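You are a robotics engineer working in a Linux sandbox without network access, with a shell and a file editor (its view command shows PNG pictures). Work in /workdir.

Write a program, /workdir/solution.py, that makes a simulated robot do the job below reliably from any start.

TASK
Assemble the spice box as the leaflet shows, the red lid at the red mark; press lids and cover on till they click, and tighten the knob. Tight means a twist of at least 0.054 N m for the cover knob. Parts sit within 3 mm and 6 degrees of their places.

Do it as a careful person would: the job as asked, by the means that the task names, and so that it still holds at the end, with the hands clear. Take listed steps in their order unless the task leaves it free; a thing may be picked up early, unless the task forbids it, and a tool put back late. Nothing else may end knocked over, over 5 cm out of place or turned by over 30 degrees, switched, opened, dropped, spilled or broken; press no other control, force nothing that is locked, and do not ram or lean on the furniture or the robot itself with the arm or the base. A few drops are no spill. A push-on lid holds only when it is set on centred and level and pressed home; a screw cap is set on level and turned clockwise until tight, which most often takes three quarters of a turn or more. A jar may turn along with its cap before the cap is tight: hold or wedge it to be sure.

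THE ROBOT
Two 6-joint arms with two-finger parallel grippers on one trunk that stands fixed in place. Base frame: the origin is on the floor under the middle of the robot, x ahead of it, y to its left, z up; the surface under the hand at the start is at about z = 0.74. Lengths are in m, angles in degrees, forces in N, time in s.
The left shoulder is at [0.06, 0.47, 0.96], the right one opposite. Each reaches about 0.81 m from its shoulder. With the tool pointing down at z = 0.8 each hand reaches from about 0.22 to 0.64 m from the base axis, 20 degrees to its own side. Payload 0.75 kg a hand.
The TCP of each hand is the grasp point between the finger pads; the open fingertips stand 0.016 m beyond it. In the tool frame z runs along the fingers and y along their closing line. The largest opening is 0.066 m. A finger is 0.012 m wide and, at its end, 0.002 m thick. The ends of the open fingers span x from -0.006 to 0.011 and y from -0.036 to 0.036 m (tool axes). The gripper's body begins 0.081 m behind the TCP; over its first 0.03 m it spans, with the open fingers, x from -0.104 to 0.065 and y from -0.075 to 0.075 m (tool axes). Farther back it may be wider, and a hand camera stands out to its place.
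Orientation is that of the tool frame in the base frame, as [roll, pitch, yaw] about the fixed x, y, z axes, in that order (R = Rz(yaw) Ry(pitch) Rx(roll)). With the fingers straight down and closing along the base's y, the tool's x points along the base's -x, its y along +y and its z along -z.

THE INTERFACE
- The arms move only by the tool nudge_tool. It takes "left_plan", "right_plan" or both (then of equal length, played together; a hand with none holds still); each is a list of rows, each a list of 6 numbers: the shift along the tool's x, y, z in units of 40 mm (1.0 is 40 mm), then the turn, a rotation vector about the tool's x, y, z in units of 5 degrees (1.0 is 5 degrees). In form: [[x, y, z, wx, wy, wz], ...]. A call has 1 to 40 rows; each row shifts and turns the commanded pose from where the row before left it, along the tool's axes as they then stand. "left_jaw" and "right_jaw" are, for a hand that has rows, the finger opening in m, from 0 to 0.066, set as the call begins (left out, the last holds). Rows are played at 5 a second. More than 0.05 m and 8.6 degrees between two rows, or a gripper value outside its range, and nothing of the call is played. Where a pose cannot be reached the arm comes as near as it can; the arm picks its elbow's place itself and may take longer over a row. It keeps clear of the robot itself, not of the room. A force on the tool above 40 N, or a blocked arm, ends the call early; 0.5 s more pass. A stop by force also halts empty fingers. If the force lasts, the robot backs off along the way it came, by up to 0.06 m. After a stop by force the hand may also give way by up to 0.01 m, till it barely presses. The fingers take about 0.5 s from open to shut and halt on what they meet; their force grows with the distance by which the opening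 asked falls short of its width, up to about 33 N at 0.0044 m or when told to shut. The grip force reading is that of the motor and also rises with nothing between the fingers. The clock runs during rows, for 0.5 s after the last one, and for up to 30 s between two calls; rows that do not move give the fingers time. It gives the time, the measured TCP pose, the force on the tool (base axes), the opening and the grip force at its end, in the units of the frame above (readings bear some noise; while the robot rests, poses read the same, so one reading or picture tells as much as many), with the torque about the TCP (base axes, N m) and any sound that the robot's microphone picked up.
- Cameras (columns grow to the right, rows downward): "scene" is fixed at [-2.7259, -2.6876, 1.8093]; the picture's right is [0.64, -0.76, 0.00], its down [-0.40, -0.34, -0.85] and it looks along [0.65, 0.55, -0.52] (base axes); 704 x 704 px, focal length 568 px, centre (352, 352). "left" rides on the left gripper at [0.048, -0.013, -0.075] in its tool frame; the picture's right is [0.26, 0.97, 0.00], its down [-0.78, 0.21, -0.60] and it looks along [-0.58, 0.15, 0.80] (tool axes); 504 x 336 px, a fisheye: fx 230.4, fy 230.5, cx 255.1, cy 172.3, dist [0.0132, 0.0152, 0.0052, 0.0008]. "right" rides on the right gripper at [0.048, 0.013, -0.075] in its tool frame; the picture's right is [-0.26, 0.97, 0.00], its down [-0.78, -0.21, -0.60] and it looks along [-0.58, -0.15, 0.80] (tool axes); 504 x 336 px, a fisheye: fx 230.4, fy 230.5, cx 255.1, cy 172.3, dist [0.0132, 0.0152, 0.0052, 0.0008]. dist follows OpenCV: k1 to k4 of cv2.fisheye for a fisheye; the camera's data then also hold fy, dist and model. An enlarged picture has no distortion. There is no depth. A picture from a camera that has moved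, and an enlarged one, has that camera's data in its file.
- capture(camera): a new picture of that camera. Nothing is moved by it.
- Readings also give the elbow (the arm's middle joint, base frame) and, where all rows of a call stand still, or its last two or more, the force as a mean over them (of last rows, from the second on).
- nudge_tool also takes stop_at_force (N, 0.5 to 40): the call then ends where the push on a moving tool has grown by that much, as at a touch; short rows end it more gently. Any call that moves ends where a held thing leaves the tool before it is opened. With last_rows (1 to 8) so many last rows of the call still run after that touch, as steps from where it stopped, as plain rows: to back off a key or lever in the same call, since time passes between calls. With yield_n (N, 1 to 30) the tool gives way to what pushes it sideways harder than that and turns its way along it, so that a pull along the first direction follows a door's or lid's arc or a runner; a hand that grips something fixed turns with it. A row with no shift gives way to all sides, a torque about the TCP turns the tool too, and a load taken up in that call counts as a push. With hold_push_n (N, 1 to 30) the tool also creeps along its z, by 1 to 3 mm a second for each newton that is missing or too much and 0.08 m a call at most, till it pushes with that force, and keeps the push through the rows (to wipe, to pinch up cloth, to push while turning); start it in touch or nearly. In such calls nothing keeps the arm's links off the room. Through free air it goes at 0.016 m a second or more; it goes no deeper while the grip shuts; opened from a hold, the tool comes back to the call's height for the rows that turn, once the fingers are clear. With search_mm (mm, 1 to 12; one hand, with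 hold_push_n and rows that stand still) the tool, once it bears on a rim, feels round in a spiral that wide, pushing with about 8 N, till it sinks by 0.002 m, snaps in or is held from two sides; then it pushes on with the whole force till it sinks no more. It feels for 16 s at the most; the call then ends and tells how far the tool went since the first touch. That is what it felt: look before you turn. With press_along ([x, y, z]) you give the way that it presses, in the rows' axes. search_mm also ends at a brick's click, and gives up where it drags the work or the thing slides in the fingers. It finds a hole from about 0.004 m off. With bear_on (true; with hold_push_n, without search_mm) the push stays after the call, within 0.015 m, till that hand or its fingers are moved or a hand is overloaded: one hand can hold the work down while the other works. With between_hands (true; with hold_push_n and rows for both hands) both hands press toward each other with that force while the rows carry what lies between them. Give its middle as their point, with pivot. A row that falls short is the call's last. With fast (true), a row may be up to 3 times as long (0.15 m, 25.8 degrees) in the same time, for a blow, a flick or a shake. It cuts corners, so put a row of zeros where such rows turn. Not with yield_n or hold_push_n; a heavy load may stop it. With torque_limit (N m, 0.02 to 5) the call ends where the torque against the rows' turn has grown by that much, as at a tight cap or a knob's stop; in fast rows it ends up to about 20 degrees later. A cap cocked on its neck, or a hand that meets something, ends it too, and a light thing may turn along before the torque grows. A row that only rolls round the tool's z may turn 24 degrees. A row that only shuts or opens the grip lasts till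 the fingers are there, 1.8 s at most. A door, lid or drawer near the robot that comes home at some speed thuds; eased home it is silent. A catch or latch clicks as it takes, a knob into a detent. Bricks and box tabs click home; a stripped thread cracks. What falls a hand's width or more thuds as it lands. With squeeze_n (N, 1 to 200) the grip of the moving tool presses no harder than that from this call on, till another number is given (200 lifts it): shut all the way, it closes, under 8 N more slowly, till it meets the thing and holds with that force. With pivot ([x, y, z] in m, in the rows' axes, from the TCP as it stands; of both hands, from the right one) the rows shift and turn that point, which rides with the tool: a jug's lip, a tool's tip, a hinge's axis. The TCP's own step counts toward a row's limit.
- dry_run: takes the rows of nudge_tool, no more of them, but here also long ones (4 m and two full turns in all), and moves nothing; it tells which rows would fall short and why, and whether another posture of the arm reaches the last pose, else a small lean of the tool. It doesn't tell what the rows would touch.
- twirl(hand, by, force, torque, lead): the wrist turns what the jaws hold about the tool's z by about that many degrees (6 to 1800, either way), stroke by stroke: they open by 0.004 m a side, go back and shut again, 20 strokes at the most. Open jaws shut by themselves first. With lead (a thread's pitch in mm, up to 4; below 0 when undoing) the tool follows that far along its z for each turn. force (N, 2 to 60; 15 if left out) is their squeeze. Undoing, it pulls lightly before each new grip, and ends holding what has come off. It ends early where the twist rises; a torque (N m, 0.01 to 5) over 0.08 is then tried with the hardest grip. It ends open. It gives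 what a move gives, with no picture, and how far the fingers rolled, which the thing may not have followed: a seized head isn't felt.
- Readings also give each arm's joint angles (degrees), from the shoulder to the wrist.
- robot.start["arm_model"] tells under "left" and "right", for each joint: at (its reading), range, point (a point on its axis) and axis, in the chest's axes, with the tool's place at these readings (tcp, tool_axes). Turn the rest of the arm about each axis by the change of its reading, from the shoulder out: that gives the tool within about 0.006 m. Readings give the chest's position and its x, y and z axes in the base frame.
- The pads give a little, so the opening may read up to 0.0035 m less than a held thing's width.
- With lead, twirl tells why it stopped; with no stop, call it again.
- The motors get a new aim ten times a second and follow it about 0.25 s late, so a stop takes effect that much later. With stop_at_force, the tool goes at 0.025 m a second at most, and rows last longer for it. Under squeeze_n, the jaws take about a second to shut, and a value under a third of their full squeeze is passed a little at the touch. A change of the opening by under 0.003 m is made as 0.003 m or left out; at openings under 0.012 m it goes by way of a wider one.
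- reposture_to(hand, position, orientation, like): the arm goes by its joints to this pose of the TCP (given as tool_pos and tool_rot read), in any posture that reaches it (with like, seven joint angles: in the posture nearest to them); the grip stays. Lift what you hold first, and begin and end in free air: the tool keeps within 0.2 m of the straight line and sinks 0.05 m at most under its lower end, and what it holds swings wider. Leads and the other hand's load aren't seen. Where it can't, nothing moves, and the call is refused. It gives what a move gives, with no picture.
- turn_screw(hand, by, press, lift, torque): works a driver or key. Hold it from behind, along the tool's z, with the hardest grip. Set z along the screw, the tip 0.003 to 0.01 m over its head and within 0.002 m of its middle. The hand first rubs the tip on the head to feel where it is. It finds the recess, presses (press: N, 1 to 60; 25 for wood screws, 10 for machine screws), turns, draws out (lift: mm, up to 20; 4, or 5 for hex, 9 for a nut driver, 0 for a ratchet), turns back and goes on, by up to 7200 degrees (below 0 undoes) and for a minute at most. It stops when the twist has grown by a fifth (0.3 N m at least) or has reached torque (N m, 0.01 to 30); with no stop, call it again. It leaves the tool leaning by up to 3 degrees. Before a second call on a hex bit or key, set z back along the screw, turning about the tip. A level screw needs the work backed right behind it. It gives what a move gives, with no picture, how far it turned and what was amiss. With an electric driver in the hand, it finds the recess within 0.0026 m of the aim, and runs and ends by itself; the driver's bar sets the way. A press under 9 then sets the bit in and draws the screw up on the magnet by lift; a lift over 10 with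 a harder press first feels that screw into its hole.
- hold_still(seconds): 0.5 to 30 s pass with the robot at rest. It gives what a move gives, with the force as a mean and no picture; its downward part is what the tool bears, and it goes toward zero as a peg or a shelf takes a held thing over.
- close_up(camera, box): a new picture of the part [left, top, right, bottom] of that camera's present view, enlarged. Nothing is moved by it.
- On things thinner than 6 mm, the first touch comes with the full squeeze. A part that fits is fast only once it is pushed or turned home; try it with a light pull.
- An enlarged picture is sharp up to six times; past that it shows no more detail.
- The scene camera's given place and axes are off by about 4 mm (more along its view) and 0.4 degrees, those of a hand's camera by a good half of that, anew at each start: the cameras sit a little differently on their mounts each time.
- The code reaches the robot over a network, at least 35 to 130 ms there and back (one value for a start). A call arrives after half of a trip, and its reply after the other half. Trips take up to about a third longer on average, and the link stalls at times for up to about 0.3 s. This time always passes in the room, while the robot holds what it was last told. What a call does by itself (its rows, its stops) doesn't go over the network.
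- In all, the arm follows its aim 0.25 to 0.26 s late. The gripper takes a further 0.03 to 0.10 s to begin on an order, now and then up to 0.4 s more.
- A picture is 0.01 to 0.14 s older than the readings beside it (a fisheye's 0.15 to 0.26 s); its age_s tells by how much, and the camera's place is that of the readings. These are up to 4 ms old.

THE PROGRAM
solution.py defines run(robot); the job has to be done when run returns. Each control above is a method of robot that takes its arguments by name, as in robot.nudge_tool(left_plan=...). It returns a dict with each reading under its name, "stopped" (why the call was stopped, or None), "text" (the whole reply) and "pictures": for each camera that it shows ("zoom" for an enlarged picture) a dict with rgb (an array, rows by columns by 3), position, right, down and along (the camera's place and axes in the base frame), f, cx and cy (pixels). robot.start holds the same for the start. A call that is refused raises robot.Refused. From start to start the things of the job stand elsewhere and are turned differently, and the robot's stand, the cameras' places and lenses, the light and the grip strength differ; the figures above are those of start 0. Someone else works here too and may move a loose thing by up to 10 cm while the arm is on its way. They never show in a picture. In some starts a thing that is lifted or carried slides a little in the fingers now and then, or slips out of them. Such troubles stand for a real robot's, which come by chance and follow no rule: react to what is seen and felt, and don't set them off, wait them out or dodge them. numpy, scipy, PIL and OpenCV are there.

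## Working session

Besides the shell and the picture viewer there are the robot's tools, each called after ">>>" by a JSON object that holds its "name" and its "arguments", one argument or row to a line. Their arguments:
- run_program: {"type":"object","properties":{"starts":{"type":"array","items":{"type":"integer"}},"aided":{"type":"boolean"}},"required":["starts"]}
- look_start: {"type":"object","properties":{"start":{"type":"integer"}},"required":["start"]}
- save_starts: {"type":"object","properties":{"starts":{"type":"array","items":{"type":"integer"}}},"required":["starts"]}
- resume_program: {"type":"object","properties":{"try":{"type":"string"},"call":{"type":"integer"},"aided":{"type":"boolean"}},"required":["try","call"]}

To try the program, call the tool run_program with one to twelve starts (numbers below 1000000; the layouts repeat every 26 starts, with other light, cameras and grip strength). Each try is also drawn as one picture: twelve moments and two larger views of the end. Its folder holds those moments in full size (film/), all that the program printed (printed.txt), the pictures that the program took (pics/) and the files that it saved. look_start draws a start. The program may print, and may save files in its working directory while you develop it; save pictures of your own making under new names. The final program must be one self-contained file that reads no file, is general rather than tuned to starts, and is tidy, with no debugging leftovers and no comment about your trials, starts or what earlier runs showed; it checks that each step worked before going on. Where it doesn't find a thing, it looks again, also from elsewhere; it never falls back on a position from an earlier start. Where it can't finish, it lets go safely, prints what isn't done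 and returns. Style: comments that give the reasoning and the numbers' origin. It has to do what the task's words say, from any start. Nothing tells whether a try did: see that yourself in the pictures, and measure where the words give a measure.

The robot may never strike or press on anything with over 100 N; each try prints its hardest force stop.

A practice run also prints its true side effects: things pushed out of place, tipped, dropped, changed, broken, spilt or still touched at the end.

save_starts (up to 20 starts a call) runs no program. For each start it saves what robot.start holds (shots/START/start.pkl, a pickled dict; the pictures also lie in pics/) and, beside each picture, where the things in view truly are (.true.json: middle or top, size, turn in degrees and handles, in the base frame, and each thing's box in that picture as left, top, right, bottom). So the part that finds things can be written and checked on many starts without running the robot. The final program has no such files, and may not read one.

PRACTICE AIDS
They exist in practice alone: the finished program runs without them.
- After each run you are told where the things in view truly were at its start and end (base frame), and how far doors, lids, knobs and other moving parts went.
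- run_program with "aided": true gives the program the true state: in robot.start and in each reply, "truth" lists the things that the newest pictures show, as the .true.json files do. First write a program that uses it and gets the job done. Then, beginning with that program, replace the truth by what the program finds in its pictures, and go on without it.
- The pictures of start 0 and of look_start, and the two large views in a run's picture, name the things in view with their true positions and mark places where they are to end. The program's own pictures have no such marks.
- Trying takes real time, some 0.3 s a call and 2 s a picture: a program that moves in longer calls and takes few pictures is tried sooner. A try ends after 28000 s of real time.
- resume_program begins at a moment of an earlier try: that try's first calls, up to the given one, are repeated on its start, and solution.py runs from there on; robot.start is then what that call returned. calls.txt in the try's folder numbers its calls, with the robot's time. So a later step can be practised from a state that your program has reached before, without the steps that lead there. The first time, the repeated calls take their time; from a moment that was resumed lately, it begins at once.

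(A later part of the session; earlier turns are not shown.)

```bash
cd /workdir; mkdir -p v; cat > mont.py <<'E'
import sys,cv2,numpy as np
def mont(files,out,cols=2,scale=1.0,rot=False,label=True):
    ims=[]
    for f in files:
        im=cv2.imread(f) if isinstance(f,str) else f
        if rot: im=im[::-1,::-1].copy()
        if scale!=1: im=cv2.resize(im,None,fx=scale,fy=scale,interpolation=cv2.INTER_CUBIC if scale>1 else cv2.INTER_AREA)
        if label and isinstance(f,str): cv2.putText(im,f[-28:],(2,12),0,0.4,(0,255,255),1)
        ims.append(im)
    h=max(i.shape[0] for i in ims);w=max(i.shape[1] for i in ims)
    rows=(len(ims)+cols-1)//cols
    M=np.zeros((rows*h,cols*w,3),np.uint8)
    for k,i in enumerate(ims): M[k//cols*h:k//cols*h+i.shape[0],k%cols*w:k%cols*w+i.shape[1]]=i
    cv2.imwrite(out,M)
if __name__=='__main__':
    mont(sys.argv[4:],sys.argv[1],int(sys.argv[2]),float(sys.argv[3]))
E
python3 -c "
from mont import mont
mont(['shots/0/pics/000_left.png','shots/0/pics/000_right.png'],'v/a.png',1,2,True)
mont(['shots/%d/pics/000_%s.png'%(i,c) for i in range(1,7) for c in ('left','right')],'v/b.png',4,1,True)
mont(['shots/%d/pics/000_%s.png'%(i,c) for i in range(7,13) for c in ('left','right')],'v/c.png',4,1,True)
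"
python3 - <<'E'
import json,pickle
for i in range(13):
    t=json.load(open(f'/workdir/shots/{i}/pics/000_right.true.json'))['things']
    s=pickle.load(open(f'/workdir/shots/{i}/start.pkl','rb'))
    print(i,s['left_tool_pos'],s['right_tool_pos'],s['pictures']['scene']['position'])
    for x in t: print('   ',x['name'],x['centre'],x['size'],x['yaw'],x['foot_top_z'])
E
```

```text
0 [0.4483, 0.3613, 1.0325] [0.2858, -0.0314, 1.0363] [-2.7259 -2.6876  1.8093]
    spice tin [0.406, 0.014, 0.756] [0.211, 0.211, 0.032] -91.0 [0.74, 0.772]
    spice cup [0.331, 0.172, 0.762] [0.049, 0.049, 0.045] 104.0 [0.74, 0.785]
    spice cup [0.476, 0.222, 0.762] [0.049, 0.049, 0.045] 6.0 [0.74, 0.785]
    spice cup [0.561, 0.364, 0.762] [0.049, 0.049, 0.045] -8.0 [0.74, 0.785]
    spice cup [0.244, 0.273, 0.762] [0.049, 0.049, 0.045] -89.0 [0.74, 0.785]
    spice cup [0.244, 0.171, 0.762] [0.049, 0.049, 0.045] 20.0 [0.74, 0.785]
    spice cup [0.326, 0.284, 0.762] [0.049, 0.049, 0.045] 157.0 [0.74, 0.785]
    spice cup [0.454, 0.296, 0.762] [0.049, 0.049, 0.045] 158.0 [0.74, 0.785]
    red cup lid [0.594, -0.09, 0.751] [0.05, 0.05, 0.022] -41.0 [0.74, 0.762]
    yellow cup lid [0.558, 0.164, 0.751] [0.05, 0.05, 0.022] -93.0 [0.74, 0.762]
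    green cup lid [0.624, -0.289, 0.751] [0.05, 0.05, 0.022] -92.0 [0.74, 0.762]
    black cup lid [0.557, -0.007, 0.751] [0.05, 0.05, 0.022] -91.0 [0.74, 0.762]
    white cup lid [0.575, 0.282, 0.751] [0.05, 0.05, 0.022] -89.0 [0.74, 0.762]
    blue cup lid [0.596, 0.088, 0.751] [0.05, 0.05, 0.022] -79.0 [0.74, 0.762]
    orange cup lid [0.575, -0.182, 0.751] [0.05, 0.05, 0.022] -147.0 [0.74, 0.762]
    clear cover [0.386, -0.227, 0.777] [0.212, 0.212, 0.075] -86.0 [0.74, 0.815]
1 [0.4399, 0.3415, 0.9867] [0.3487, -0.0436, 0.975] [-2.1239  0.9182  1.6773]
    spice tin [0.391, 0.001, 0.756] [0.211, 0.211, 0.032] -88.0 [0.74, 0.772]
    spice cup [0.353, 0.209, 0.762] [0.049, 0.049, 0.045] 95.0 [0.74, 0.785]
    spice cup [0.371, 0.295, 0.762] [0.049, 0.049, 0.045] -122.0 [0.74, 0.785]
    spice cup [0.509, 0.354, 0.762] [0.049, 0.049, 0.045] -157.0 [0.74, 0.785]
    spice cup [0.276, 0.264, 0.762] [0.049, 0.049, 0.045] -107.0 [0.74, 0.785]
    spice cup [0.423, 0.383, 0.762] [0.049, 0.049, 0.045] -57.0 [0.74, 0.785]
    spice cup [0.613, 0.34, 0.762] [0.049, 0.049, 0.045] 67.0 [0.74, 0.785]
    spice cup [0.478, 0.162, 0.762] [0.049, 0.049, 0.045] 47.0 [0.74, 0.785]
    red cup lid [0.55, -0.071, 0.751] [0.05, 0.05, 0.022] 81.0 [0.74, 0.762]
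    black cup lid [0.557, 0.012, 0.751] [0.05, 0.05, 0.022] -12.0 [0.74, 0.762]
    white cup lid [0.504, 0.26, 0.751] [0.05, 0.05, 0.022] -9.0 [0.74, 0.762]
    blue cup lid [0.574, 0.097, 0.751] [0.05, 0.05, 0.022] -71.0 [0.74, 0.762]
    orange cup lid [0.575, -0.148, 0.751] [0.05, 0.05, 0.022] -95.0 [0.74, 0.762]
    clear cover [0.405, -0.245, 0.777] [0.212, 0.212, 0.075] -91.0 [0.74, 0.815]
    cover knob [0.603, -0.219, 0.753] [0.03, 0.03, 0.026] 67.0 [0.74, 0.766]
    drum handle [0.395, 0.52, 0.778] [0.148, 0.024, 0.044] -90.0 [0.756, 0.8]
2 [0.4009, 0.2933, 1.0223] [0.2809, -0.0657, 1.079] [-0.1019  1.5392  1.7967]
    spice tin [0.445, -0.04, 0.756] [0.211, 0.211, 0.032] -90.0 [0.74, 0.772]
    spice cup [0.432, 0.329, 0.762] [0.049, 0.049, 0.045] 156.0 [0.74, 0.785]
    spice cup [0.35, 0.128, 0.762] [0.049, 0.049, 0.045] 11.0 [0.74, 0.785]
    spice cup [0.66, 0.326, 0.762] [0.049, 0.049, 0.045] -51.0 [0.74, 0.785]
    spice cup [0.447, 0.141, 0.762] [0.049, 0.049, 0.045] -9.0 [0.74, 0.785]
    spice cup [0.525, 0.148, 0.762] [0.049, 0.049, 0.045] -95.0 [0.74, 0.785]
    spice cup [0.345, 0.333, 0.762] [0.049, 0.049, 0.045] -66.0 [0.74, 0.785]
    spice cup [0.467, 0.247, 0.762] [0.049, 0.049, 0.045] -129.0 [0.74, 0.785]
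    red cup lid [0.625, -0.123, 0.751] [0.05, 0.05, 0.022] -88.0 [0.74, 0.762]
    yellow cup lid [0.644, 0.112, 0.751] [0.05, 0.05, 0.022] -12.0 [0.74, 0.762]
    green cup lid [0.559, -0.346, 0.751] [0.05, 0.05, 0.022] 171.0 [0.74, 0.762]
    black cup lid [0.641, -0.044, 0.751] [0.05, 0.05, 0.022] 46.0 [0.74, 0.762]
    white cup lid [0.553, 0.245, 0.751] [0.05, 0.05, 0.022] -80.0 [0.74, 0.762]
    blue cup lid [0.639, 0.04, 0.751] [0.05, 0.05, 0.022] -89.0 [0.74, 0.762]
    orange cup lid [0.553, -0.189, 0.751] [0.05, 0.05, 0.022] -81.0 [0.74, 0.762]
    clear cover [0.398, -0.32, 0.777] [0.212, 0.212, 0.075] -89.0 [0.74, 0.815]
3 [0.3625, 0.2084, 1.0202] [0.3418, -0.0833, 0.9722] [0.0106 1.5533 1.376 ]
    spice tin [0.458, -0.044, 0.756] [0.211, 0.211, 0.032] -92.0 [0.74, 0.772]
    spice cup [0.326, 0.338, 0.762] [0.049, 0.049, 0.045] -81.0 [0.74, 0.785]
    spice cup [0.436, 0.154, 0.762] [0.049, 0.049, 0.045] 53.0 [0.74, 0.785]
    spice cup [0.58, 0.285, 0.762] [0.049, 0.049, 0.045] 97.0 [0.74, 0.785]
    spice cup [0.528, 0.128, 0.762] [0.049, 0.049, 0.045] 53.0 [0.74, 0.785]
    spice cup [0.579, 0.215, 0.762] [0.049, 0.049, 0.045] 93.0 [0.74, 0.785]
    spice cup [0.455, 0.288, 0.762] [0.049, 0.049, 0.045] 125.0 [0.74, 0.785]
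    spice cup [0.342, 0.178, 0.762] [0.049, 0.049, 0.045] -41.0 [0.74, 0.785]
    red cup lid [0.631, -0.129, 0.751] [0.05, 0.05, 0.022] -162.0 [0.74, 0.762]
    yellow cup lid [0.617, 0.112, 0.751] [0.05, 0.05, 0.022] -84.0 [0.74, 0.762]
    green cup lid [0.689, -0.335, 0.751] [0.05, 0.05, 0.022] -132.0 [0.74, 0.762]
    black cup lid [0.609, -0.039, 0.751] [0.05, 0.05, 0.022] -99.0 [0.74, 0.762]
    white cup lid [0.655, 0.252, 0.751] [0.05, 0.05, 0.022] -21.0 [0.74, 0.762]
    blue cup lid [0.623, 0.032, 0.751] [0.05, 0.05, 0.022] -90.0 [0.74, 0.762]
    orange cup lid [0.591, -0.263, 0.751] [0.05, 0.05, 0.022] -113.0 [0.74, 0.762]
    clear cover [0.409, -0.304, 0.777] [0.212, 0.212, 0.075] -100.0 [0.74, 0.815]
4 [0.3667, 0.4236, 1.0763] [0.395, -0.6035, 0.9382] [0.0718 1.2217 1.5441]
    spice tin [0.411, 0.069, 0.756] [0.211, 0.211, 0.032] -95.0 [0.74, 0.772]
    spice cup [0.452, 0.314, 0.762] [0.049, 0.049, 0.045] 73.0 [0.74, 0.785]
    spice cup [0.312, 0.258, 0.762] [0.049, 0.049, 0.045] -85.0 [0.74, 0.785]
    spice cup [0.308, 0.34, 0.762] [0.049, 0.049, 0.045] -68.0 [0.74, 0.785]
    spice cup [0.501, 0.233, 0.762] [0.049, 0.049, 0.045] 128.0 [0.74, 0.785]
    spice cup [0.613, 0.41, 0.762] [0.049, 0.049, 0.045] 51.0 [0.74, 0.785]
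    spice cup [0.411, 0.403, 0.762] [0.049, 0.049, 0.045] -100.0 [0.74, 0.785]
    spice cup [0.527, 0.321, 0.762] [0.049, 0.049, 0.045] -83.0 [0.74, 0.785]
    red cup lid [0.632, -0.018, 0.751] [0.05, 0.05, 0.022] -63.0 [0.74, 0.762]
    yellow cup lid [0.611, 0.235, 0.751] [0.05, 0.05, 0.022] -167.0 [0.74, 0.762]
    black cup lid [0.62, 0.065, 0.751] [0.05, 0.05, 0.022] -79.0 [0.74, 0.762]
    white cup lid [0.656, 0.316, 0.751] [0.05, 0.05, 0.022] 176.0 [0.74, 0.762]
    blue cup lid [0.649, 0.149, 0.751] [0.05, 0.05, 0.022] -67.0 [0.74, 0.762]
    clear cover [0.405, -0.186, 0.777] [0.212, 0.212, 0.075] -94.0 [0.74, 0.815]
    cover knob [0.699, -0.159, 0.753] [0.03, 0.03, 0.026] -16.0 [0.74, 0.766]
    drum handle [0.445, 0.57, 0.778] [0.148, 0.024, 0.044] -90.0 [0.756, 0.8]
5 [0.3472, 0.2867, 1.0269] [0.3491, -0.0387, 1.0033] [0.095  1.2149 1.5755]
    spice tin [0.43, 0.048, 0.756] [0.211, 0.211, 0.032] -90.0 [0.74, 0.772]
    spice cup [0.301, 0.211, 0.762] [0.049, 0.049, 0.045] 67.0 [0.74, 0.785]
    spice cup [0.519, 0.427, 0.762] [0.049, 0.049, 0.045] 1.0 [0.74, 0.785]
    spice cup [0.342, 0.316, 0.762] [0.049, 0.049, 0.045] -34.0 [0.74, 0.785]
    spice cup [0.442, 0.202, 0.762] [0.049, 0.049, 0.045] 175.0 [0.74, 0.785]
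    spice cup [0.446, 0.44, 0.762] [0.049, 0.049, 0.045] 167.0 [0.74, 0.785]
    spice cup [0.513, 0.208, 0.762] [0.049, 0.049, 0.045] -178.0 [0.74, 0.785]
    spice cup [0.604, 0.421, 0.762] [0.049, 0.049, 0.045] -79.0 [0.74, 0.785]
    red cup lid [0.597, -0.045, 0.751] [0.05, 0.05, 0.022] -96.0 [0.74, 0.762]
    yellow cup lid [0.627, 0.265, 0.751] [0.05, 0.05, 0.022] -75.0 [0.74, 0.762]
    green cup lid [0.667, -0.256, 0.751] [0.05, 0.05, 0.022] 35.0 [0.74, 0.762]
    black cup lid [0.605, 0.043, 0.751] [0.05, 0.05, 0.022] -120.0 [0.74, 0.762]
    white cup lid [0.466, 0.333, 0.751] [0.05, 0.05, 0.022] 150.0 [0.74, 0.762]
    blue cup lid [0.59, 0.155, 0.751] [0.05, 0.05, 0.022] -88.0 [0.74, 0.762]
    orange cup lid [0.579, -0.148, 0.751] [0.05, 0.05, 0.022] 48.0 [0.74, 0.762]
    clear cover [0.399, -0.192, 0.777] [0.212, 0.212, 0.075] -85.0 [0.74, 0.815]
6 [0.2749, 0.0908, 1.0719] [0.3288, -0.1286, 1.0551] [-0.0749  1.5763  1.352 ]
    spice tin [0.395, -0.09, 0.756] [0.211, 0.211, 0.032] -90.0 [0.74, 0.772]
    spice cup [0.337, 0.215, 0.762] [0.049, 0.049, 0.045] -89.0 [0.74, 0.785]
    spice cup [0.424, 0.071, 0.762] [0.049, 0.049, 0.045] 9.0 [0.74, 0.785]
    spice cup [0.331, 0.096, 0.762] [0.049, 0.049, 0.045] -59.0 [0.74, 0.785]
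    spice cup [0.453, 0.159, 0.762] [0.049, 0.049, 0.045] -28.0 [0.74, 0.785]
    spice cup [0.689, 0.211, 0.762] [0.049, 0.049, 0.045] 42.0 [0.74, 0.785]
    spice cup [0.362, 0.285, 0.762] [0.049, 0.049, 0.045] -98.0 [0.74, 0.785]
    spice cup [0.557, 0.226, 0.762] [0.049, 0.049, 0.045] 79.0 [0.74, 0.785]
    red cup lid [0.562, -0.168, 0.751] [0.05, 0.05, 0.022] 54.0 [0.74, 0.762]
    yellow cup lid [0.502, 0.069, 0.751] [0.05, 0.05, 0.022] -21.0 [0.74, 0.762]
    green cup lid [0.643, -0.381, 0.751] [0.05, 0.05, 0.022] 27.0 [0.74, 0.762]
    black cup lid [0.563, -0.085, 0.751] [0.05, 0.05, 0.022] -110.0 [0.74, 0.762]
    white cup lid [0.583, 0.094, 0.751] [0.05, 0.05, 0.022] -146.0 [0.74, 0.762]
    blue cup lid [0.555, -0.01, 0.751] [0.05, 0.05, 0.022] -90.0 [0.74, 0.762]
    orange cup lid [0.548, -0.255, 0.751] [0.05, 0.05, 0.022] 9.0 [0.74, 0.762]
    clear cover [0.38, -0.335, 0.777] [0.212, 0.212, 0.075] -90.0 [0.74, 0.815]
7 [0.4021, 0.3385, 1.03] [0.346, -0.0639, 1.0248] [-0.4005  1.6355  1.7103]
    spice tin [0.388, 0.009, 0.756] [0.211, 0.211, 0.032] -97.0 [0.74, 0.772]
    spice cup [0.312, 0.187, 0.762] [0.049, 0.049, 0.045] 71.0 [0.74, 0.785]
    spice cup [0.41, 0.297, 0.762] [0.049, 0.049, 0.045] -75.0 [0.74, 0.785]
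    spice cup [0.495, 0.183, 0.762] [0.049, 0.049, 0.045] -35.0 [0.74, 0.785]
    spice cup [0.393, 0.174, 0.762] [0.049, 0.049, 0.045] -80.0 [0.74, 0.785]
    spice cup [0.309, 0.39, 0.762] [0.049, 0.049, 0.045] -92.0 [0.74, 0.785]
    spice cup [0.68, 0.265, 0.762] [0.049, 0.049, 0.045] -150.0 [0.74, 0.785]
    spice cup [0.433, 0.383, 0.762] [0.049, 0.049, 0.045] 161.0 [0.74, 0.785]
    red cup lid [0.56, -0.075, 0.751] [0.05, 0.05, 0.022] -81.0 [0.74, 0.762]
    yellow cup lid [0.585, 0.183, 0.751] [0.05, 0.05, 0.022] -37.0 [0.74, 0.762]
    green cup lid [0.616, -0.276, 0.751] [0.05, 0.05, 0.022] -177.0 [0.74, 0.762]
    black cup lid [0.576, 0.012, 0.751] [0.05, 0.05, 0.022] 31.0 [0.74, 0.762]
    white cup lid [0.537, 0.33, 0.751] [0.05, 0.05, 0.022] -167.0 [0.74, 0.762]
    blue cup lid [0.587, 0.099, 0.751] [0.05, 0.05, 0.022] -97.0 [0.74, 0.762]
    orange cup lid [0.56, -0.175, 0.751] [0.05, 0.05, 0.022] -177.0 [0.74, 0.762]
    clear cover [0.401, -0.234, 0.777] [0.212, 0.212, 0.075] -89.0 [0.74, 0.815]
8 [0.3404, 0.2978, 1.0039] [0.2827, -0.0552, 1.0722] [-0.3616 -3.1265  1.6385]
    spice tin [0.421, 0.063, 0.756] [0.211, 0.211, 0.032] -92.0 [0.74, 0.772]
    spice cup [0.435, 0.225, 0.762] [0.049, 0.049, 0.045] 36.0 [0.74, 0.785]
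    spice cup [0.347, 0.294, 0.762] [0.049, 0.049, 0.045] -84.0 [0.74, 0.785]
    spice cup [0.364, 0.376, 0.762] [0.049, 0.049, 0.045] 106.0 [0.74, 0.785]
    spice cup [0.582, 0.386, 0.762] [0.049, 0.049, 0.045] -77.0 [0.74, 0.785]
    spice cup [0.498, 0.307, 0.762] [0.049, 0.049, 0.045] -84.0 [0.74, 0.785]
    spice cup [0.513, 0.231, 0.762] [0.049, 0.049, 0.045] 94.0 [0.74, 0.785]
    spice cup [0.47, 0.428, 0.762] [0.049, 0.049, 0.045] 88.0 [0.74, 0.785]
    red cup lid [0.602, -0.033, 0.751] [0.05, 0.05, 0.022] -92.0 [0.74, 0.762]
    yellow cup lid [0.586, 0.232, 0.751] [0.05, 0.05, 0.022] 7.0 [0.74, 0.762]
    green cup lid [0.603, -0.202, 0.751] [0.05, 0.05, 0.022] -4.0 [0.74, 0.762]
    black cup lid [0.601, 0.064, 0.751] [0.05, 0.05, 0.022] 165.0 [0.74, 0.762]
    white cup lid [0.716, 0.287, 0.751] [0.05, 0.05, 0.022] -93.0 [0.74, 0.762]
    orange cup lid [0.612, -0.115, 0.751] [0.05, 0.05, 0.022] -64.0 [0.74, 0.762]
    clear cover [0.408, -0.196, 0.777] [0.212, 0.212, 0.075] -80.0 [0.74, 0.815]
    cover knob [0.581, -0.273, 0.753] [0.03, 0.03, 0.026] -138.0 [0.74, 0.766]
9 [0.3065, 0.1773, 1.074] [0.2794, -0.0718, 1.0566] [-0.2776  1.5476  1.7355]
    spice tin [0.445, -0.04, 0.756] [0.211, 0.211, 0.032] -90.0 [0.74, 0.772]
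    spice cup [0.34, 0.116, 0.762] [0.049, 0.049, 0.045] -128.0 [0.74, 0.785]
    spice cup [0.343, 0.202, 0.762] [0.049, 0.049, 0.045] -64.0 [0.74, 0.785]
    spice cup [0.408, 0.338, 0.762] [0.049, 0.049, 0.045] 5.0 [0.74, 0.785]
    spice cup [0.651, 0.158, 0.762] [0.049, 0.049, 0.045] -54.0 [0.74, 0.785]
    spice cup [0.431, 0.182, 0.762] [0.049, 0.049, 0.045] -67.0 [0.74, 0.785]
    spice cup [0.591, 0.337, 0.762] [0.049, 0.049, 0.045] -30.0 [0.74, 0.785]
    spice cup [0.517, 0.241, 0.762] [0.049, 0.049, 0.045] -114.0 [0.74, 0.785]
    red cup lid [0.614, -0.113, 0.751] [0.05, 0.05, 0.022] -94.0 [0.74, 0.762]
    yellow cup lid [0.535, 0.16, 0.751] [0.05, 0.05, 0.022] 106.0 [0.74, 0.762]
    green cup lid [0.629, -0.352, 0.751] [0.05, 0.05, 0.022] -102.0 [0.74, 0.762]
    black cup lid [0.62, -0.032, 0.751] [0.05, 0.05, 0.022] 87.0 [0.74, 0.762]
    white cup lid [0.662, 0.245, 0.751] [0.05, 0.05, 0.022] 152.0 [0.74, 0.762]
    blue cup lid [0.619, 0.049, 0.751] [0.05, 0.05, 0.022] -66.0 [0.74, 0.762]
    orange cup lid [0.588, -0.226, 0.751] [0.05, 0.05, 0.022] -36.0 [0.74, 0.762]
    clear cover [0.397, -0.285, 0.777] [0.212, 0.212, 0.075] -96.0 [0.74, 0.815]
10 [0.4145, 0.3208, 1.0658] [0.3406, -0.0886, 0.9974] [-1.6927  0.9425  1.8809]
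    spice tin [0.441, -0.042, 0.756] [0.211, 0.211, 0.032] -90.0 [0.74, 0.772]
    spice cup [0.319, 0.109, 0.762] [0.049, 0.049, 0.045] -89.0 [0.74, 0.785]
    spice cup [0.335, 0.196, 0.762] [0.049, 0.049, 0.045] -72.0 [0.74, 0.785]
    spice cup [0.478, 0.222, 0.762] [0.049, 0.049, 0.045] -116.0 [0.74, 0.785]
    spice cup [0.448, 0.138, 0.762] [0.049, 0.049, 0.045] -73.0 [0.74, 0.785]
    spice cup [0.533, 0.121, 0.762] [0.049, 0.049, 0.045] 10.0 [0.74, 0.785]
    spice cup [0.47, 0.323, 0.762] [0.049, 0.049, 0.045] 123.0 [0.74, 0.785]
    spice cup [0.363, 0.295, 0.762] [0.049, 0.049, 0.045] 10.0 [0.74, 0.785]
    red cup lid [0.642, -0.139, 0.751] [0.05, 0.05, 0.022] -79.0 [0.74, 0.762]
    green cup lid [0.729, -0.336, 0.751] [0.05, 0.05, 0.022] 88.0 [0.74, 0.762]
    black cup lid [0.602, -0.033, 0.751] [0.05, 0.05, 0.022] -80.0 [0.74, 0.762]
    white cup lid [0.615, 0.323, 0.751] [0.05, 0.05, 0.022] -54.0 [0.74, 0.762]
    blue cup lid [0.617, 0.036, 0.751] [0.05, 0.05, 0.022] -90.0 [0.74, 0.762]
    orange cup lid [0.639, -0.238, 0.751] [0.05, 0.05, 0.022] 27.0 [0.74, 0.762]
    clear cover [0.435, -0.279, 0.777] [0.212, 0.212, 0.075] -92.0 [0.74, 0.815]
    cover knob [0.606, -0.388, 0.753] [0.03, 0.03, 0.026] 147.0 [0.74, 0.766]
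11 [0.3301, 0.2998, 1.0087] [0.2871, -0.0175, 1.0597] [0.0433 1.2048 1.4861]
    spice tin [0.412, 0.022, 0.756] [0.211, 0.211, 0.032] -90.0 [0.74, 0.772]
    spice cup [0.335, 0.181, 0.762] [0.049, 0.049, 0.045] -96.0 [0.74, 0.785]
    spice cup [0.335, 0.261, 0.762] [0.049, 0.049, 0.045] -58.0 [0.74, 0.785]
    spice cup [0.54, 0.261, 0.762] [0.049, 0.049, 0.045] -131.0 [0.74, 0.785]
    spice cup [0.313, 0.346, 0.762] [0.049, 0.049, 0.045] -14.0 [0.74, 0.785]
    spice cup [0.434, 0.261, 0.762] [0.049, 0.049, 0.045] 138.0 [0.74, 0.785]
    spice cup [0.466, 0.372, 0.762] [0.049, 0.049, 0.045] -153.0 [0.74, 0.785]
    spice cup [0.566, 0.388, 0.762] [0.049, 0.049, 0.045] -44.0 [0.74, 0.785]
    red cup lid [0.609, -0.061, 0.751] [0.05, 0.05, 0.022] -90.0 [0.74, 0.762]
    yellow cup lid [0.567, 0.166, 0.751] [0.05, 0.05, 0.022] 110.0 [0.74, 0.762]
    green cup lid [0.586, -0.31, 0.751] [0.05, 0.05, 0.022] 108.0 [0.74, 0.762]
    black cup lid [0.56, 0.02, 0.751] [0.05, 0.05, 0.022] -91.0 [0.74, 0.762]
    white cup lid [0.66, 0.3, 0.751] [0.05, 0.05, 0.022] -6.0 [0.74, 0.762]
    blue cup lid [0.596, 0.091, 0.751] [0.05, 0.05, 0.022] -90.0 [0.74, 0.762]
    orange cup lid [0.645, -0.149, 0.751] [0.05, 0.05, 0.022] -114.0 [0.74, 0.762]
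    clear cover [0.416, -0.234, 0.777] [0.212, 0.212, 0.075] -11.0 [0.74, 0.815]
12 [0.3146, 0.1631, 1.0612] [0.2709, -0.0987, 1.0695] [-0.1558  1.6061  1.5559]
    spice tin [0.449, -0.049, 0.756] [0.211, 0.211, 0.032] -88.0 [0.74, 0.772]
    spice cup [0.295, 0.1, 0.762] [0.049, 0.049, 0.045] 103.0 [0.74, 0.785]
    spice cup [0.304, 0.206, 0.762] [0.049, 0.049, 0.045] -68.0 [0.74, 0.785]
    spice cup [0.708, 0.265, 0.762] [0.049, 0.049, 0.045] 20.0 [0.74, 0.785]
    spice cup [0.4, 0.125, 0.762] [0.049, 0.049, 0.045] 83.0 [0.74, 0.785]
    spice cup [0.497, 0.227, 0.762] [0.049, 0.049, 0.045] -148.0 [0.74, 0.785]
    spice cup [0.589, 0.319, 0.762] [0.049, 0.049, 0.045] 22.0 [0.74, 0.785]
    spice cup [0.399, 0.253, 0.762] [0.049, 0.049, 0.045] -162.0 [0.74, 0.785]
    red cup lid [0.626, -0.114, 0.751] [0.05, 0.05, 0.022] -97.0 [0.74, 0.762]
    yellow cup lid [0.589, 0.129, 0.751] [0.05, 0.05, 0.022] 153.0 [0.74, 0.762]
    green cup lid [0.601, -0.272, 0.751] [0.05, 0.05, 0.022] 96.0 [0.74, 0.762]
    black cup lid [0.601, -0.036, 0.751] [0.05, 0.05, 0.022] -92.0 [0.74, 0.762]
    white cup lid [0.504, 0.121, 0.751] [0.05, 0.05, 0.022] 141.0 [0.74, 0.762]
    blue cup lid [0.602, 0.052, 0.751] [0.05, 0.05, 0.022] -90.0 [0.74, 0.762]
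    orange cup lid [0.602, -0.182, 0.751] [0.05, 0.05, 0.022] -90.0 [0.74, 0.762]
    clear cover [0.402, -0.289, 0.777] [0.212, 0.212, 0.075] -86.0 [0.74, 0.815]
```

View /workdir/v/a.png

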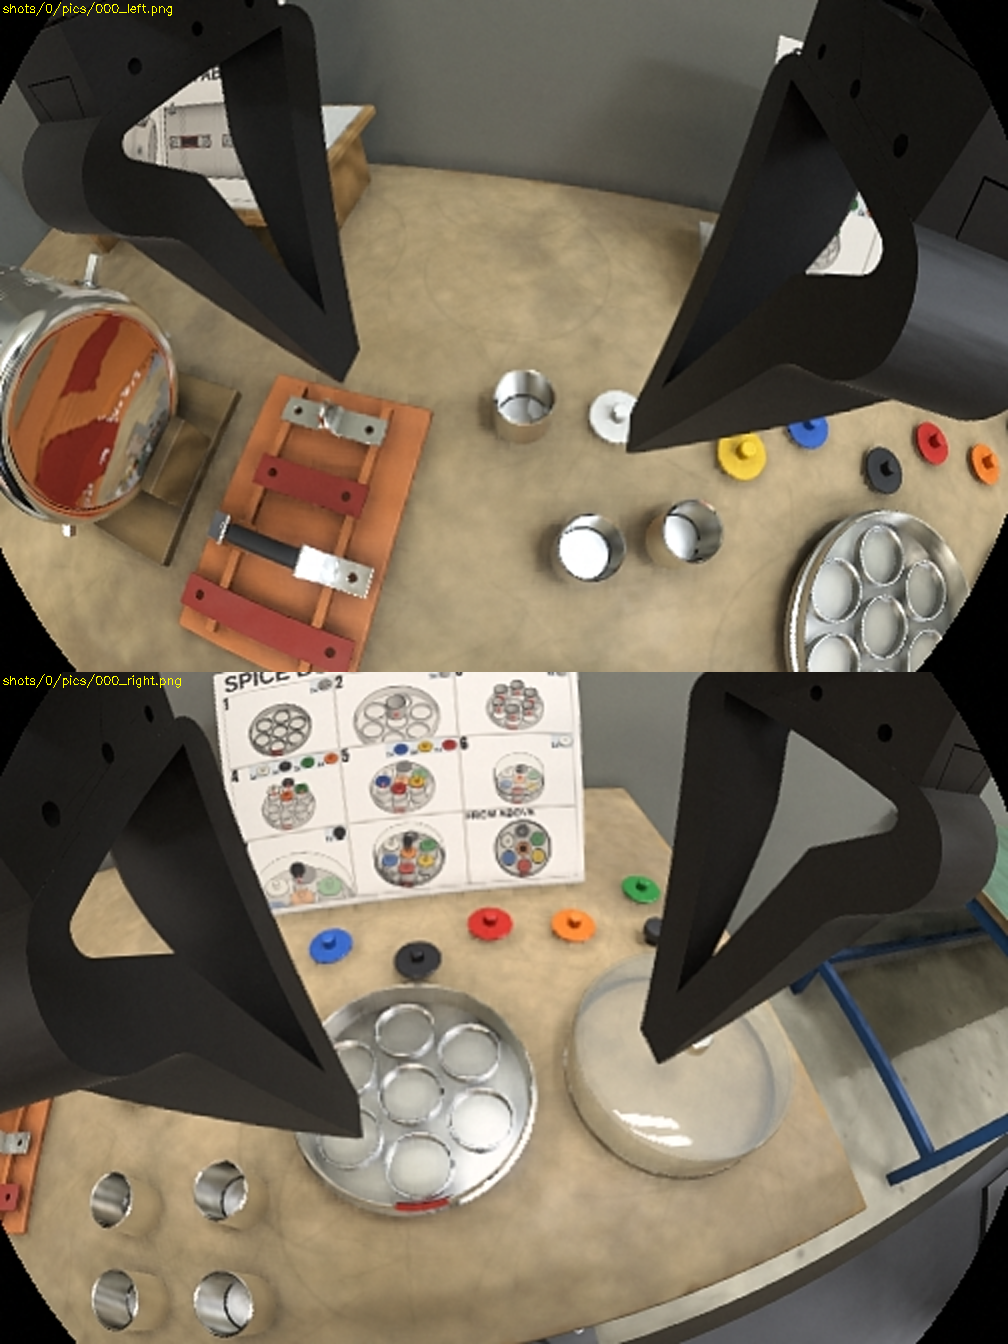

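View /workdir/v/b.png

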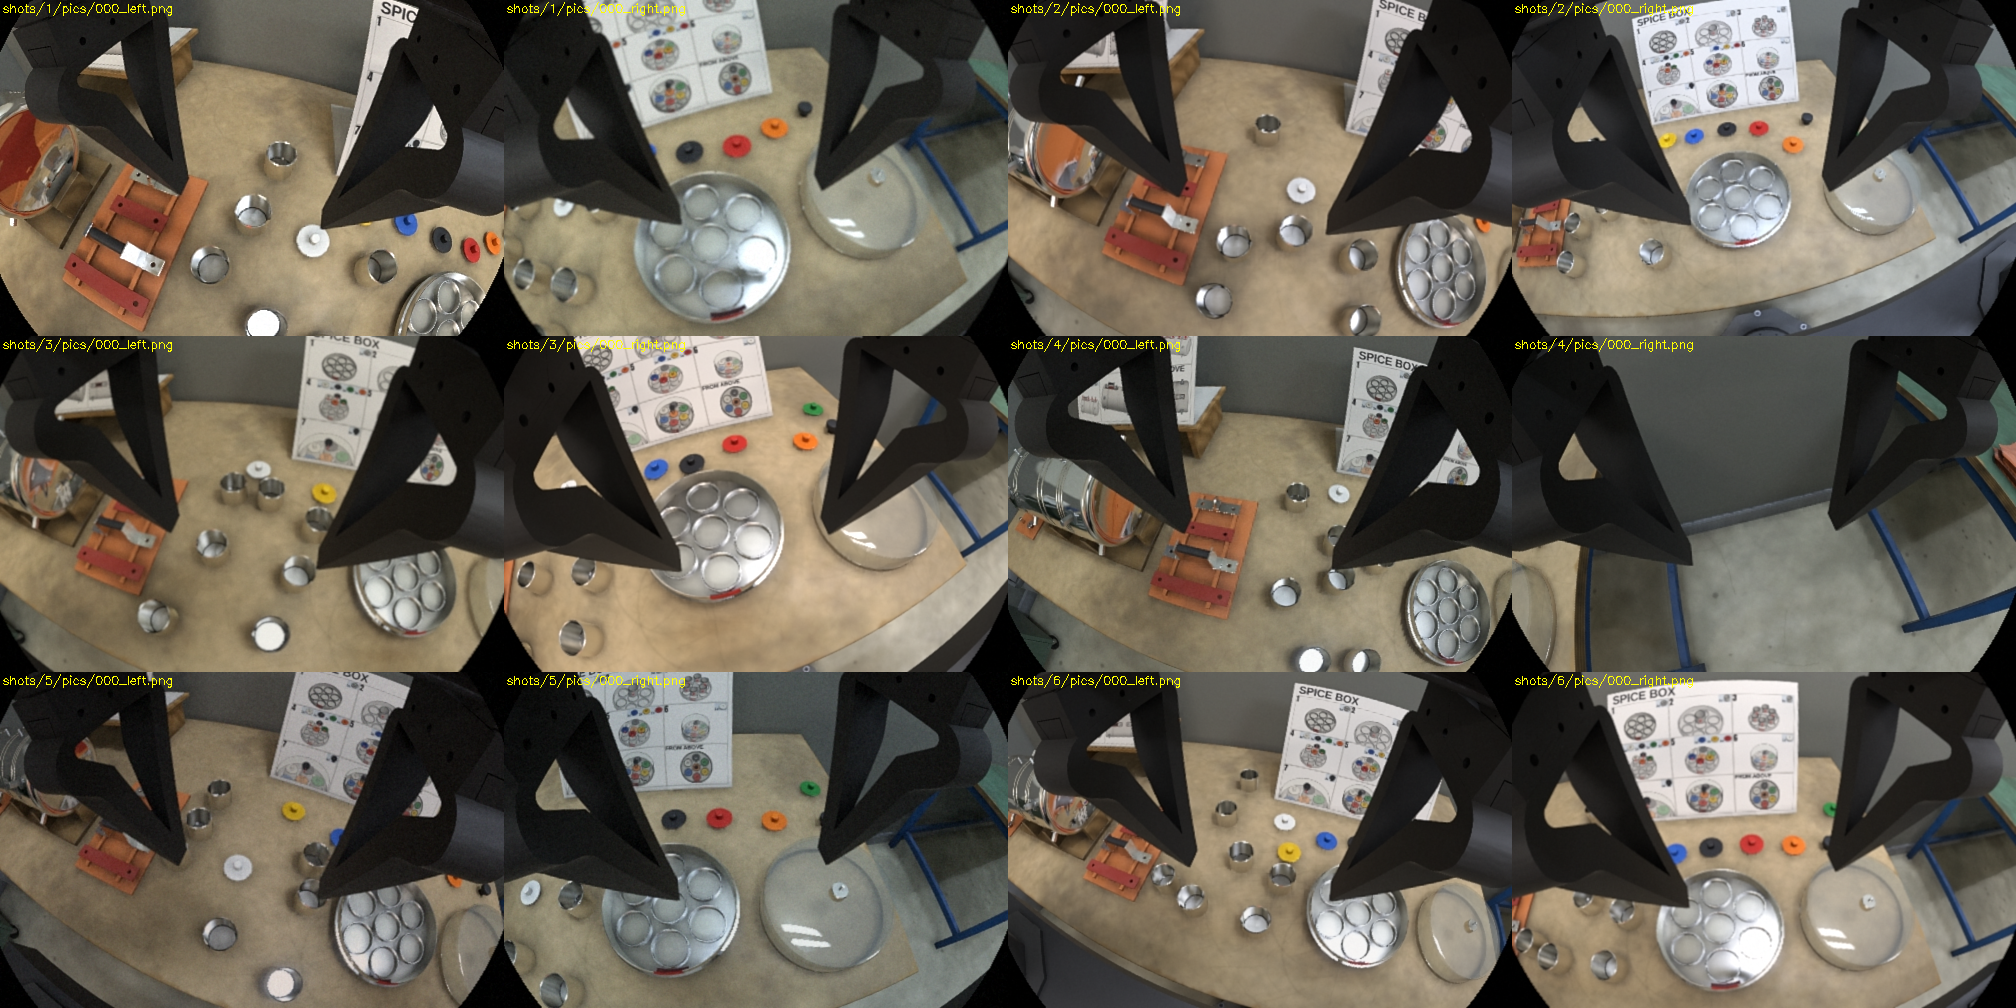

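View /workdir/v/c.png

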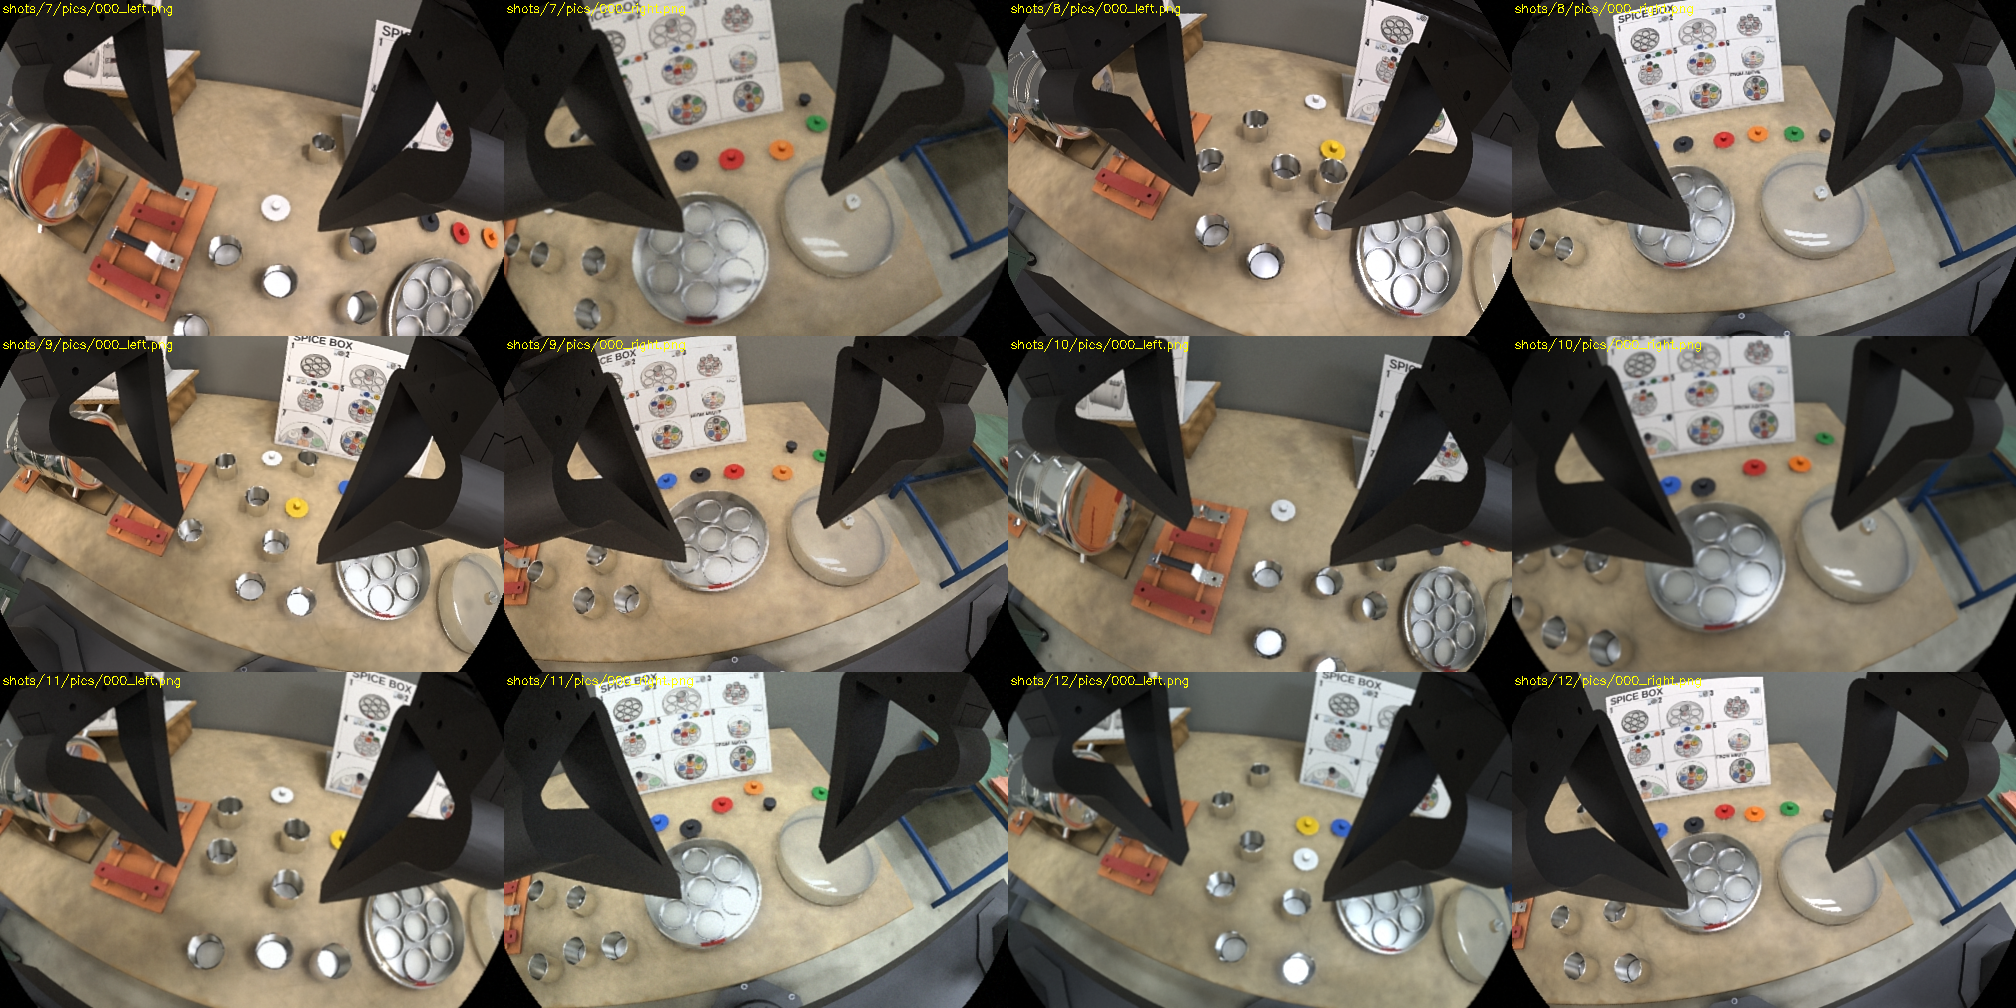

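```bash
cd /workdir; cat > solution.py <<'E'
import numpy as np, cv2, pickle
from scipy.spatial.transform import Rotation as Rot

def pose(r,h):
    return np.array(r[h+'_tool_pos']), Rot.from_euler('xyz',r[h+'_tool_rot'],degrees=True).as_matrix()
DOWN=np.diag([-1.,1,-1])
class A:
    def __init__(s,robot,h):
        s.robot=robot;s.h=h;s.p,s.R=pose(robot.start,h);s.r=robot.start
    def go(s,p,R,**k):
        p=np.array(p,float)
        rv=Rot.from_matrix(s.R.T@R).as_rotvec()
        n=int(max(1,np.ceil(np.linalg.norm(p-s.p)/0.03),np.ceil(np.degrees(np.linalg.norm(rv))/6)))
        rows=[];Rc=s.R
        for i in range(n):
            rows.append([*(Rc.T@(p-s.p)/n/0.04),*(np.degrees(rv)/n/5)])
            Rc=Rc@Rot.from_rotvec(rv/n).as_matrix()
        r=s.robot.nudge_tool(**{s.h+'_plan':[[float(x) for x in q] for q in rows]},**k)
        s.p,s.R=p,R;s.r=r
        pp,RR=pose(r,s.h)
        print('go',np.round(p,4),'err',np.round((pp-p)*1000,1),np.round(Rot.from_matrix(RR@R.T).as_rotvec(degrees=True),1),r['stopped'],list(r['pictures']))
        return r
def RR(yaw=0,pitch=0,roll=0):
    return Rot.from_euler('xyz',[roll,pitch,yaw],degrees=True).as_matrix()@DOWN
def run(robot):
    T={t['name']:t for t in robot.start['truth']['things']} if isinstance(robot.start['truth'],dict) else {t['name']:t for t in robot.start['truth']}
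    print(robot.start['truth'])
    R=A(robot,'right');L=A(robot,'left')
    tin=np.array(T['spice tin']['centre'])
    r=R.go([0.48,tin[1]-0.03,0.92],RR(0,-30))
    print(r['text']); print(r.keys())
    robot.capture(camera='right')
    r=robot.close_up(camera='right',box=[130,40,400,300])
    print(r['text']);print({a:(b if a!='rgb' else b.shape) for a,b in r['pictures']['zoom'].items()})
    R.go([tin[0]+0.02,tin[1],0.90],RR(0,10))
    robot.capture(camera='right')
    robot.close_up(camera='right',box=[130,0,400,250])
    c=np.array(T['clear cover']['centre'])
    R.go([c[0]-0.03,c[1],0.88],RR(0,0))
    robot.capture(camera='right')
    robot.close_up(camera='right',box=[200,50,330,180])
    R.go([0.56,-0.2,0.84],RR(0,-10))
    robot.capture(camera='right')
    robot.close_up(camera='right',box=[130,0,400,250])
    robot.capture(camera='scene')
    r=R.go([0.56,-0.2,0.84],RR(0,-10),right_jaw=0.0)
    robot.capture(camera='right')
    print(r['text'])
    r=robot.hold_still(seconds=2)
    print(r['text'])
    print(r['truth'])
E
```

```text
(no output)
```

>>> {"name": "run_program", "arguments": {
  "starts": [1],
  "aided": true
}}

```text
start 1: the program ran to its end; ended at 13 s after 16 calls; force stops 0; side effects: none; picture: runs/003_start1/film.png
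truly, at the start (base frame, m): spice tin middle [0.391, 0.001, 0.756], turned -88.0 degrees; spice cup middle [0.353, 0.209, 0.762], turned 95.0 degrees; spice cup middle [0.371, 0.295, 0.762], turned -122.0 degrees; spice cup middle [0.509, 0.354, 0.762], turned -157.0 degrees; spice cup middle [0.276, 0.264, 0.762], turned -107.0 degrees; spice cup middle [0.423, 0.383, 0.762], turned -57.0 degrees; spice cup middle [0.613, 0.34, 0.762], turned 67.0 degrees; spice cup middle [0.478, 0.162, 0.762], turned 47.0 degrees; red cup lid middle [0.55, -0.071, 0.751], turned 81.0 degrees; black cup lid middle [0.557, 0.012, 0.751], turned -12.0 degrees; white cup lid middle [0.504, 0.26, 0.751], turned -9.0 degrees; blue cup lid middle [0.574, 0.097, 0.751], turned -71.0 degrees; orange cup lid middle [0.575, -0.148, 0.751], turned -95.0 degrees; clear cover middle [0.405, -0.245, 0.777], turned -91.0 degrees; cover knob middle [0.603, -0.219, 0.753], turned 67.0 degrees; drum handle middle [0.395, 0.52, 0.778], turned -90.0 degrees
truly, at the end (base frame, m): spice tin middle [0.391, 0.001, 0.756], turned -88.0 degrees; spice cup middle [0.353, 0.209, 0.762], turned 95.0 degrees; spice cup middle [0.371, 0.295, 0.762], turned -122.0 degrees; spice cup middle [0.509, 0.354, 0.762], turned -157.0 degrees; spice cup middle [0.276, 0.264, 0.762], turned -107.0 degrees; spice cup middle [0.423, 0.383, 0.762], turned -57.0 degrees; spice cup middle [0.613, 0.34, 0.762], turned 67.0 degrees; spice cup middle [0.478, 0.162, 0.762], turned 47.0 degrees; red cup lid middle [0.55, -0.071, 0.751], turned 81.0 degrees; green cup lid middle [0.597, -0.32, 0.751], turned 26.0 degrees; black cup lid middle [0.557, 0.012, 0.751], turned -12.0 degrees; white cup lid middle [0.504,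 0.26, 0.751], turned -9.0 degrees; blue cup lid middle [0.574, 0.097, 0.751], turned -71.0 degrees; orange cup lid middle [0.575, -0.148, 0.751], turned -95.0 degrees; clear cover middle [0.405, -0.245, 0.777], turned -91.0 degrees; cover knob middle [0.603, -0.219, 0.753], turned 67.0 degrees
h: 0.0
right_grasp_force: 25.5
right_joint angles: [29.6, 40.1, 0.0, 67.5, -11.9, 53.9, 34.8]
right_elbow: [0.268, -0.352, 1.151]
chest position: [-0.0001, -0.0001, 0.96]
chest axes: [[1.0, 0.0, 0.0], [0.0, 1.0, 0.0], [0.0, 0.0, 1.0]]
[{'name': 'spice tin', 'centre': [0.391, 0.001, 0.756], 'size': [0.211, 0.211, 0.032], 'yaw': -88.0, 'tilt': 0, 'foot_top_z': [0.74, 0.772]}, {'name': 'spice cup', 'centre': [0.353, 0.209, 0.762], 'size': [0.049, 0.049, 0.045], 'yaw': 95.0, 'tilt': 0, 'foot_top_z': [0.74, 0.785]}, {'name': 'spice cup', 'centre': [0.371, 0.295, 0.762], 'size': [0.049, 0.049, 0.045], 'yaw': -122.0, 'tilt': 0, 'foot_top_z': [0.74, 0.785]}, {'name': 'spice cup', 'centre': [0.509, 0.354, 0.762], 'size': [0.049, 0.049, 0.045], 'yaw': -157.0, 'tilt': 0, 'foot_top_z': [0.74, 0.785]}, {'name': 'spice cup', 'centre': [0.276, 0.264, 0.762], 'size': [0.049, 0.049, 0.045], 'yaw': -107.0, 'tilt': 0, 'foot_top_z': [0.74, 0.785]}, {'name': 'spice cup', 'centre': [0.423, 0.383, 0.762], 'size': [0.049, 0.049, 0.045], 'yaw': -57.0, 'tilt': 0, 'foot_top_z': [0.74, 0.785]}, {'name': 'spice cup', 'centre': [0.613, 0.34, 0.762], 'size': [0.049, 0.049, 0.045], 'yaw': 67.0, 'tilt': 0, 'foot_top_z': [0.74, 0.785]}, {'name': 'spice cup', 'centre': [0.478, 0.162, 0.762], 'size': [0.049, 0.049, 0.045], 'yaw': 47.0, 'tilt': 0, 'foot_top_z': [0.74, 0.785]}, {'name': 'red cup lid', 'centre': [0.55, -0.071, 0.751], 'size': [0.05, 0.05, 0.022], 'yaw': 81.0, 'tilt': 0, 'foot_top_z': [0.74, 0.762]}, {'name':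 'green cup lid', 'centre': [0.597, -0.32, 0.751], 'size': [0.05, 0.05, 0.022], 'yaw': 26.0, 'tilt': 0, 'foot_top_z': [0.74, 0.762]}, {'name': 'black cup lid', 'centre': [0.557, 0.012, 0.751], 'size': [0.05, 0.05, 0.022], 'yaw': -12.0, 'tilt': 0, 'foot_top_z': [0.74, 0.762]}, {'name': 'white cup lid', 'centre': [0.504, 0.26, 0.751], 'size': [0.05, 0.05, 0.022], 'yaw': -9.0, 'tilt': 0, 'foot_top_z': [0.74, 0.762]}, {'name': 'blue cup lid', 'centre': [0.574, 0.097, 0.751], 'size': [0.05, 0.05, 0.022], 'yaw': -71.0, 'tilt': 0, 'foot_top_z': [0.74, 0.762]}, {'name': 'orange cup lid', 'centre': [0.575, -0.148, 0.751], 'size': [0.05, 0.05, 0.022], 'yaw': -95.0, 'tilt': 0, 'foot_top_z': [0.74, 0.762]}, {'name': 'clear cover', 'centre': [0.405, -0.245, 0.777], 'size': [0.212, 0.212, 0.075], 'yaw': -91.0, 'tilt': 0, 'foot_top_z': [0.74, 0.815]}, {'name': 'cover knob', 'centre': [0.603, -0.219, 0.753], 'size': [0.03, 0.03, 0.026], 'yaw': 67.0, 'tilt': 0, 'foot_top_z': [0.74, 0.766]}]
```

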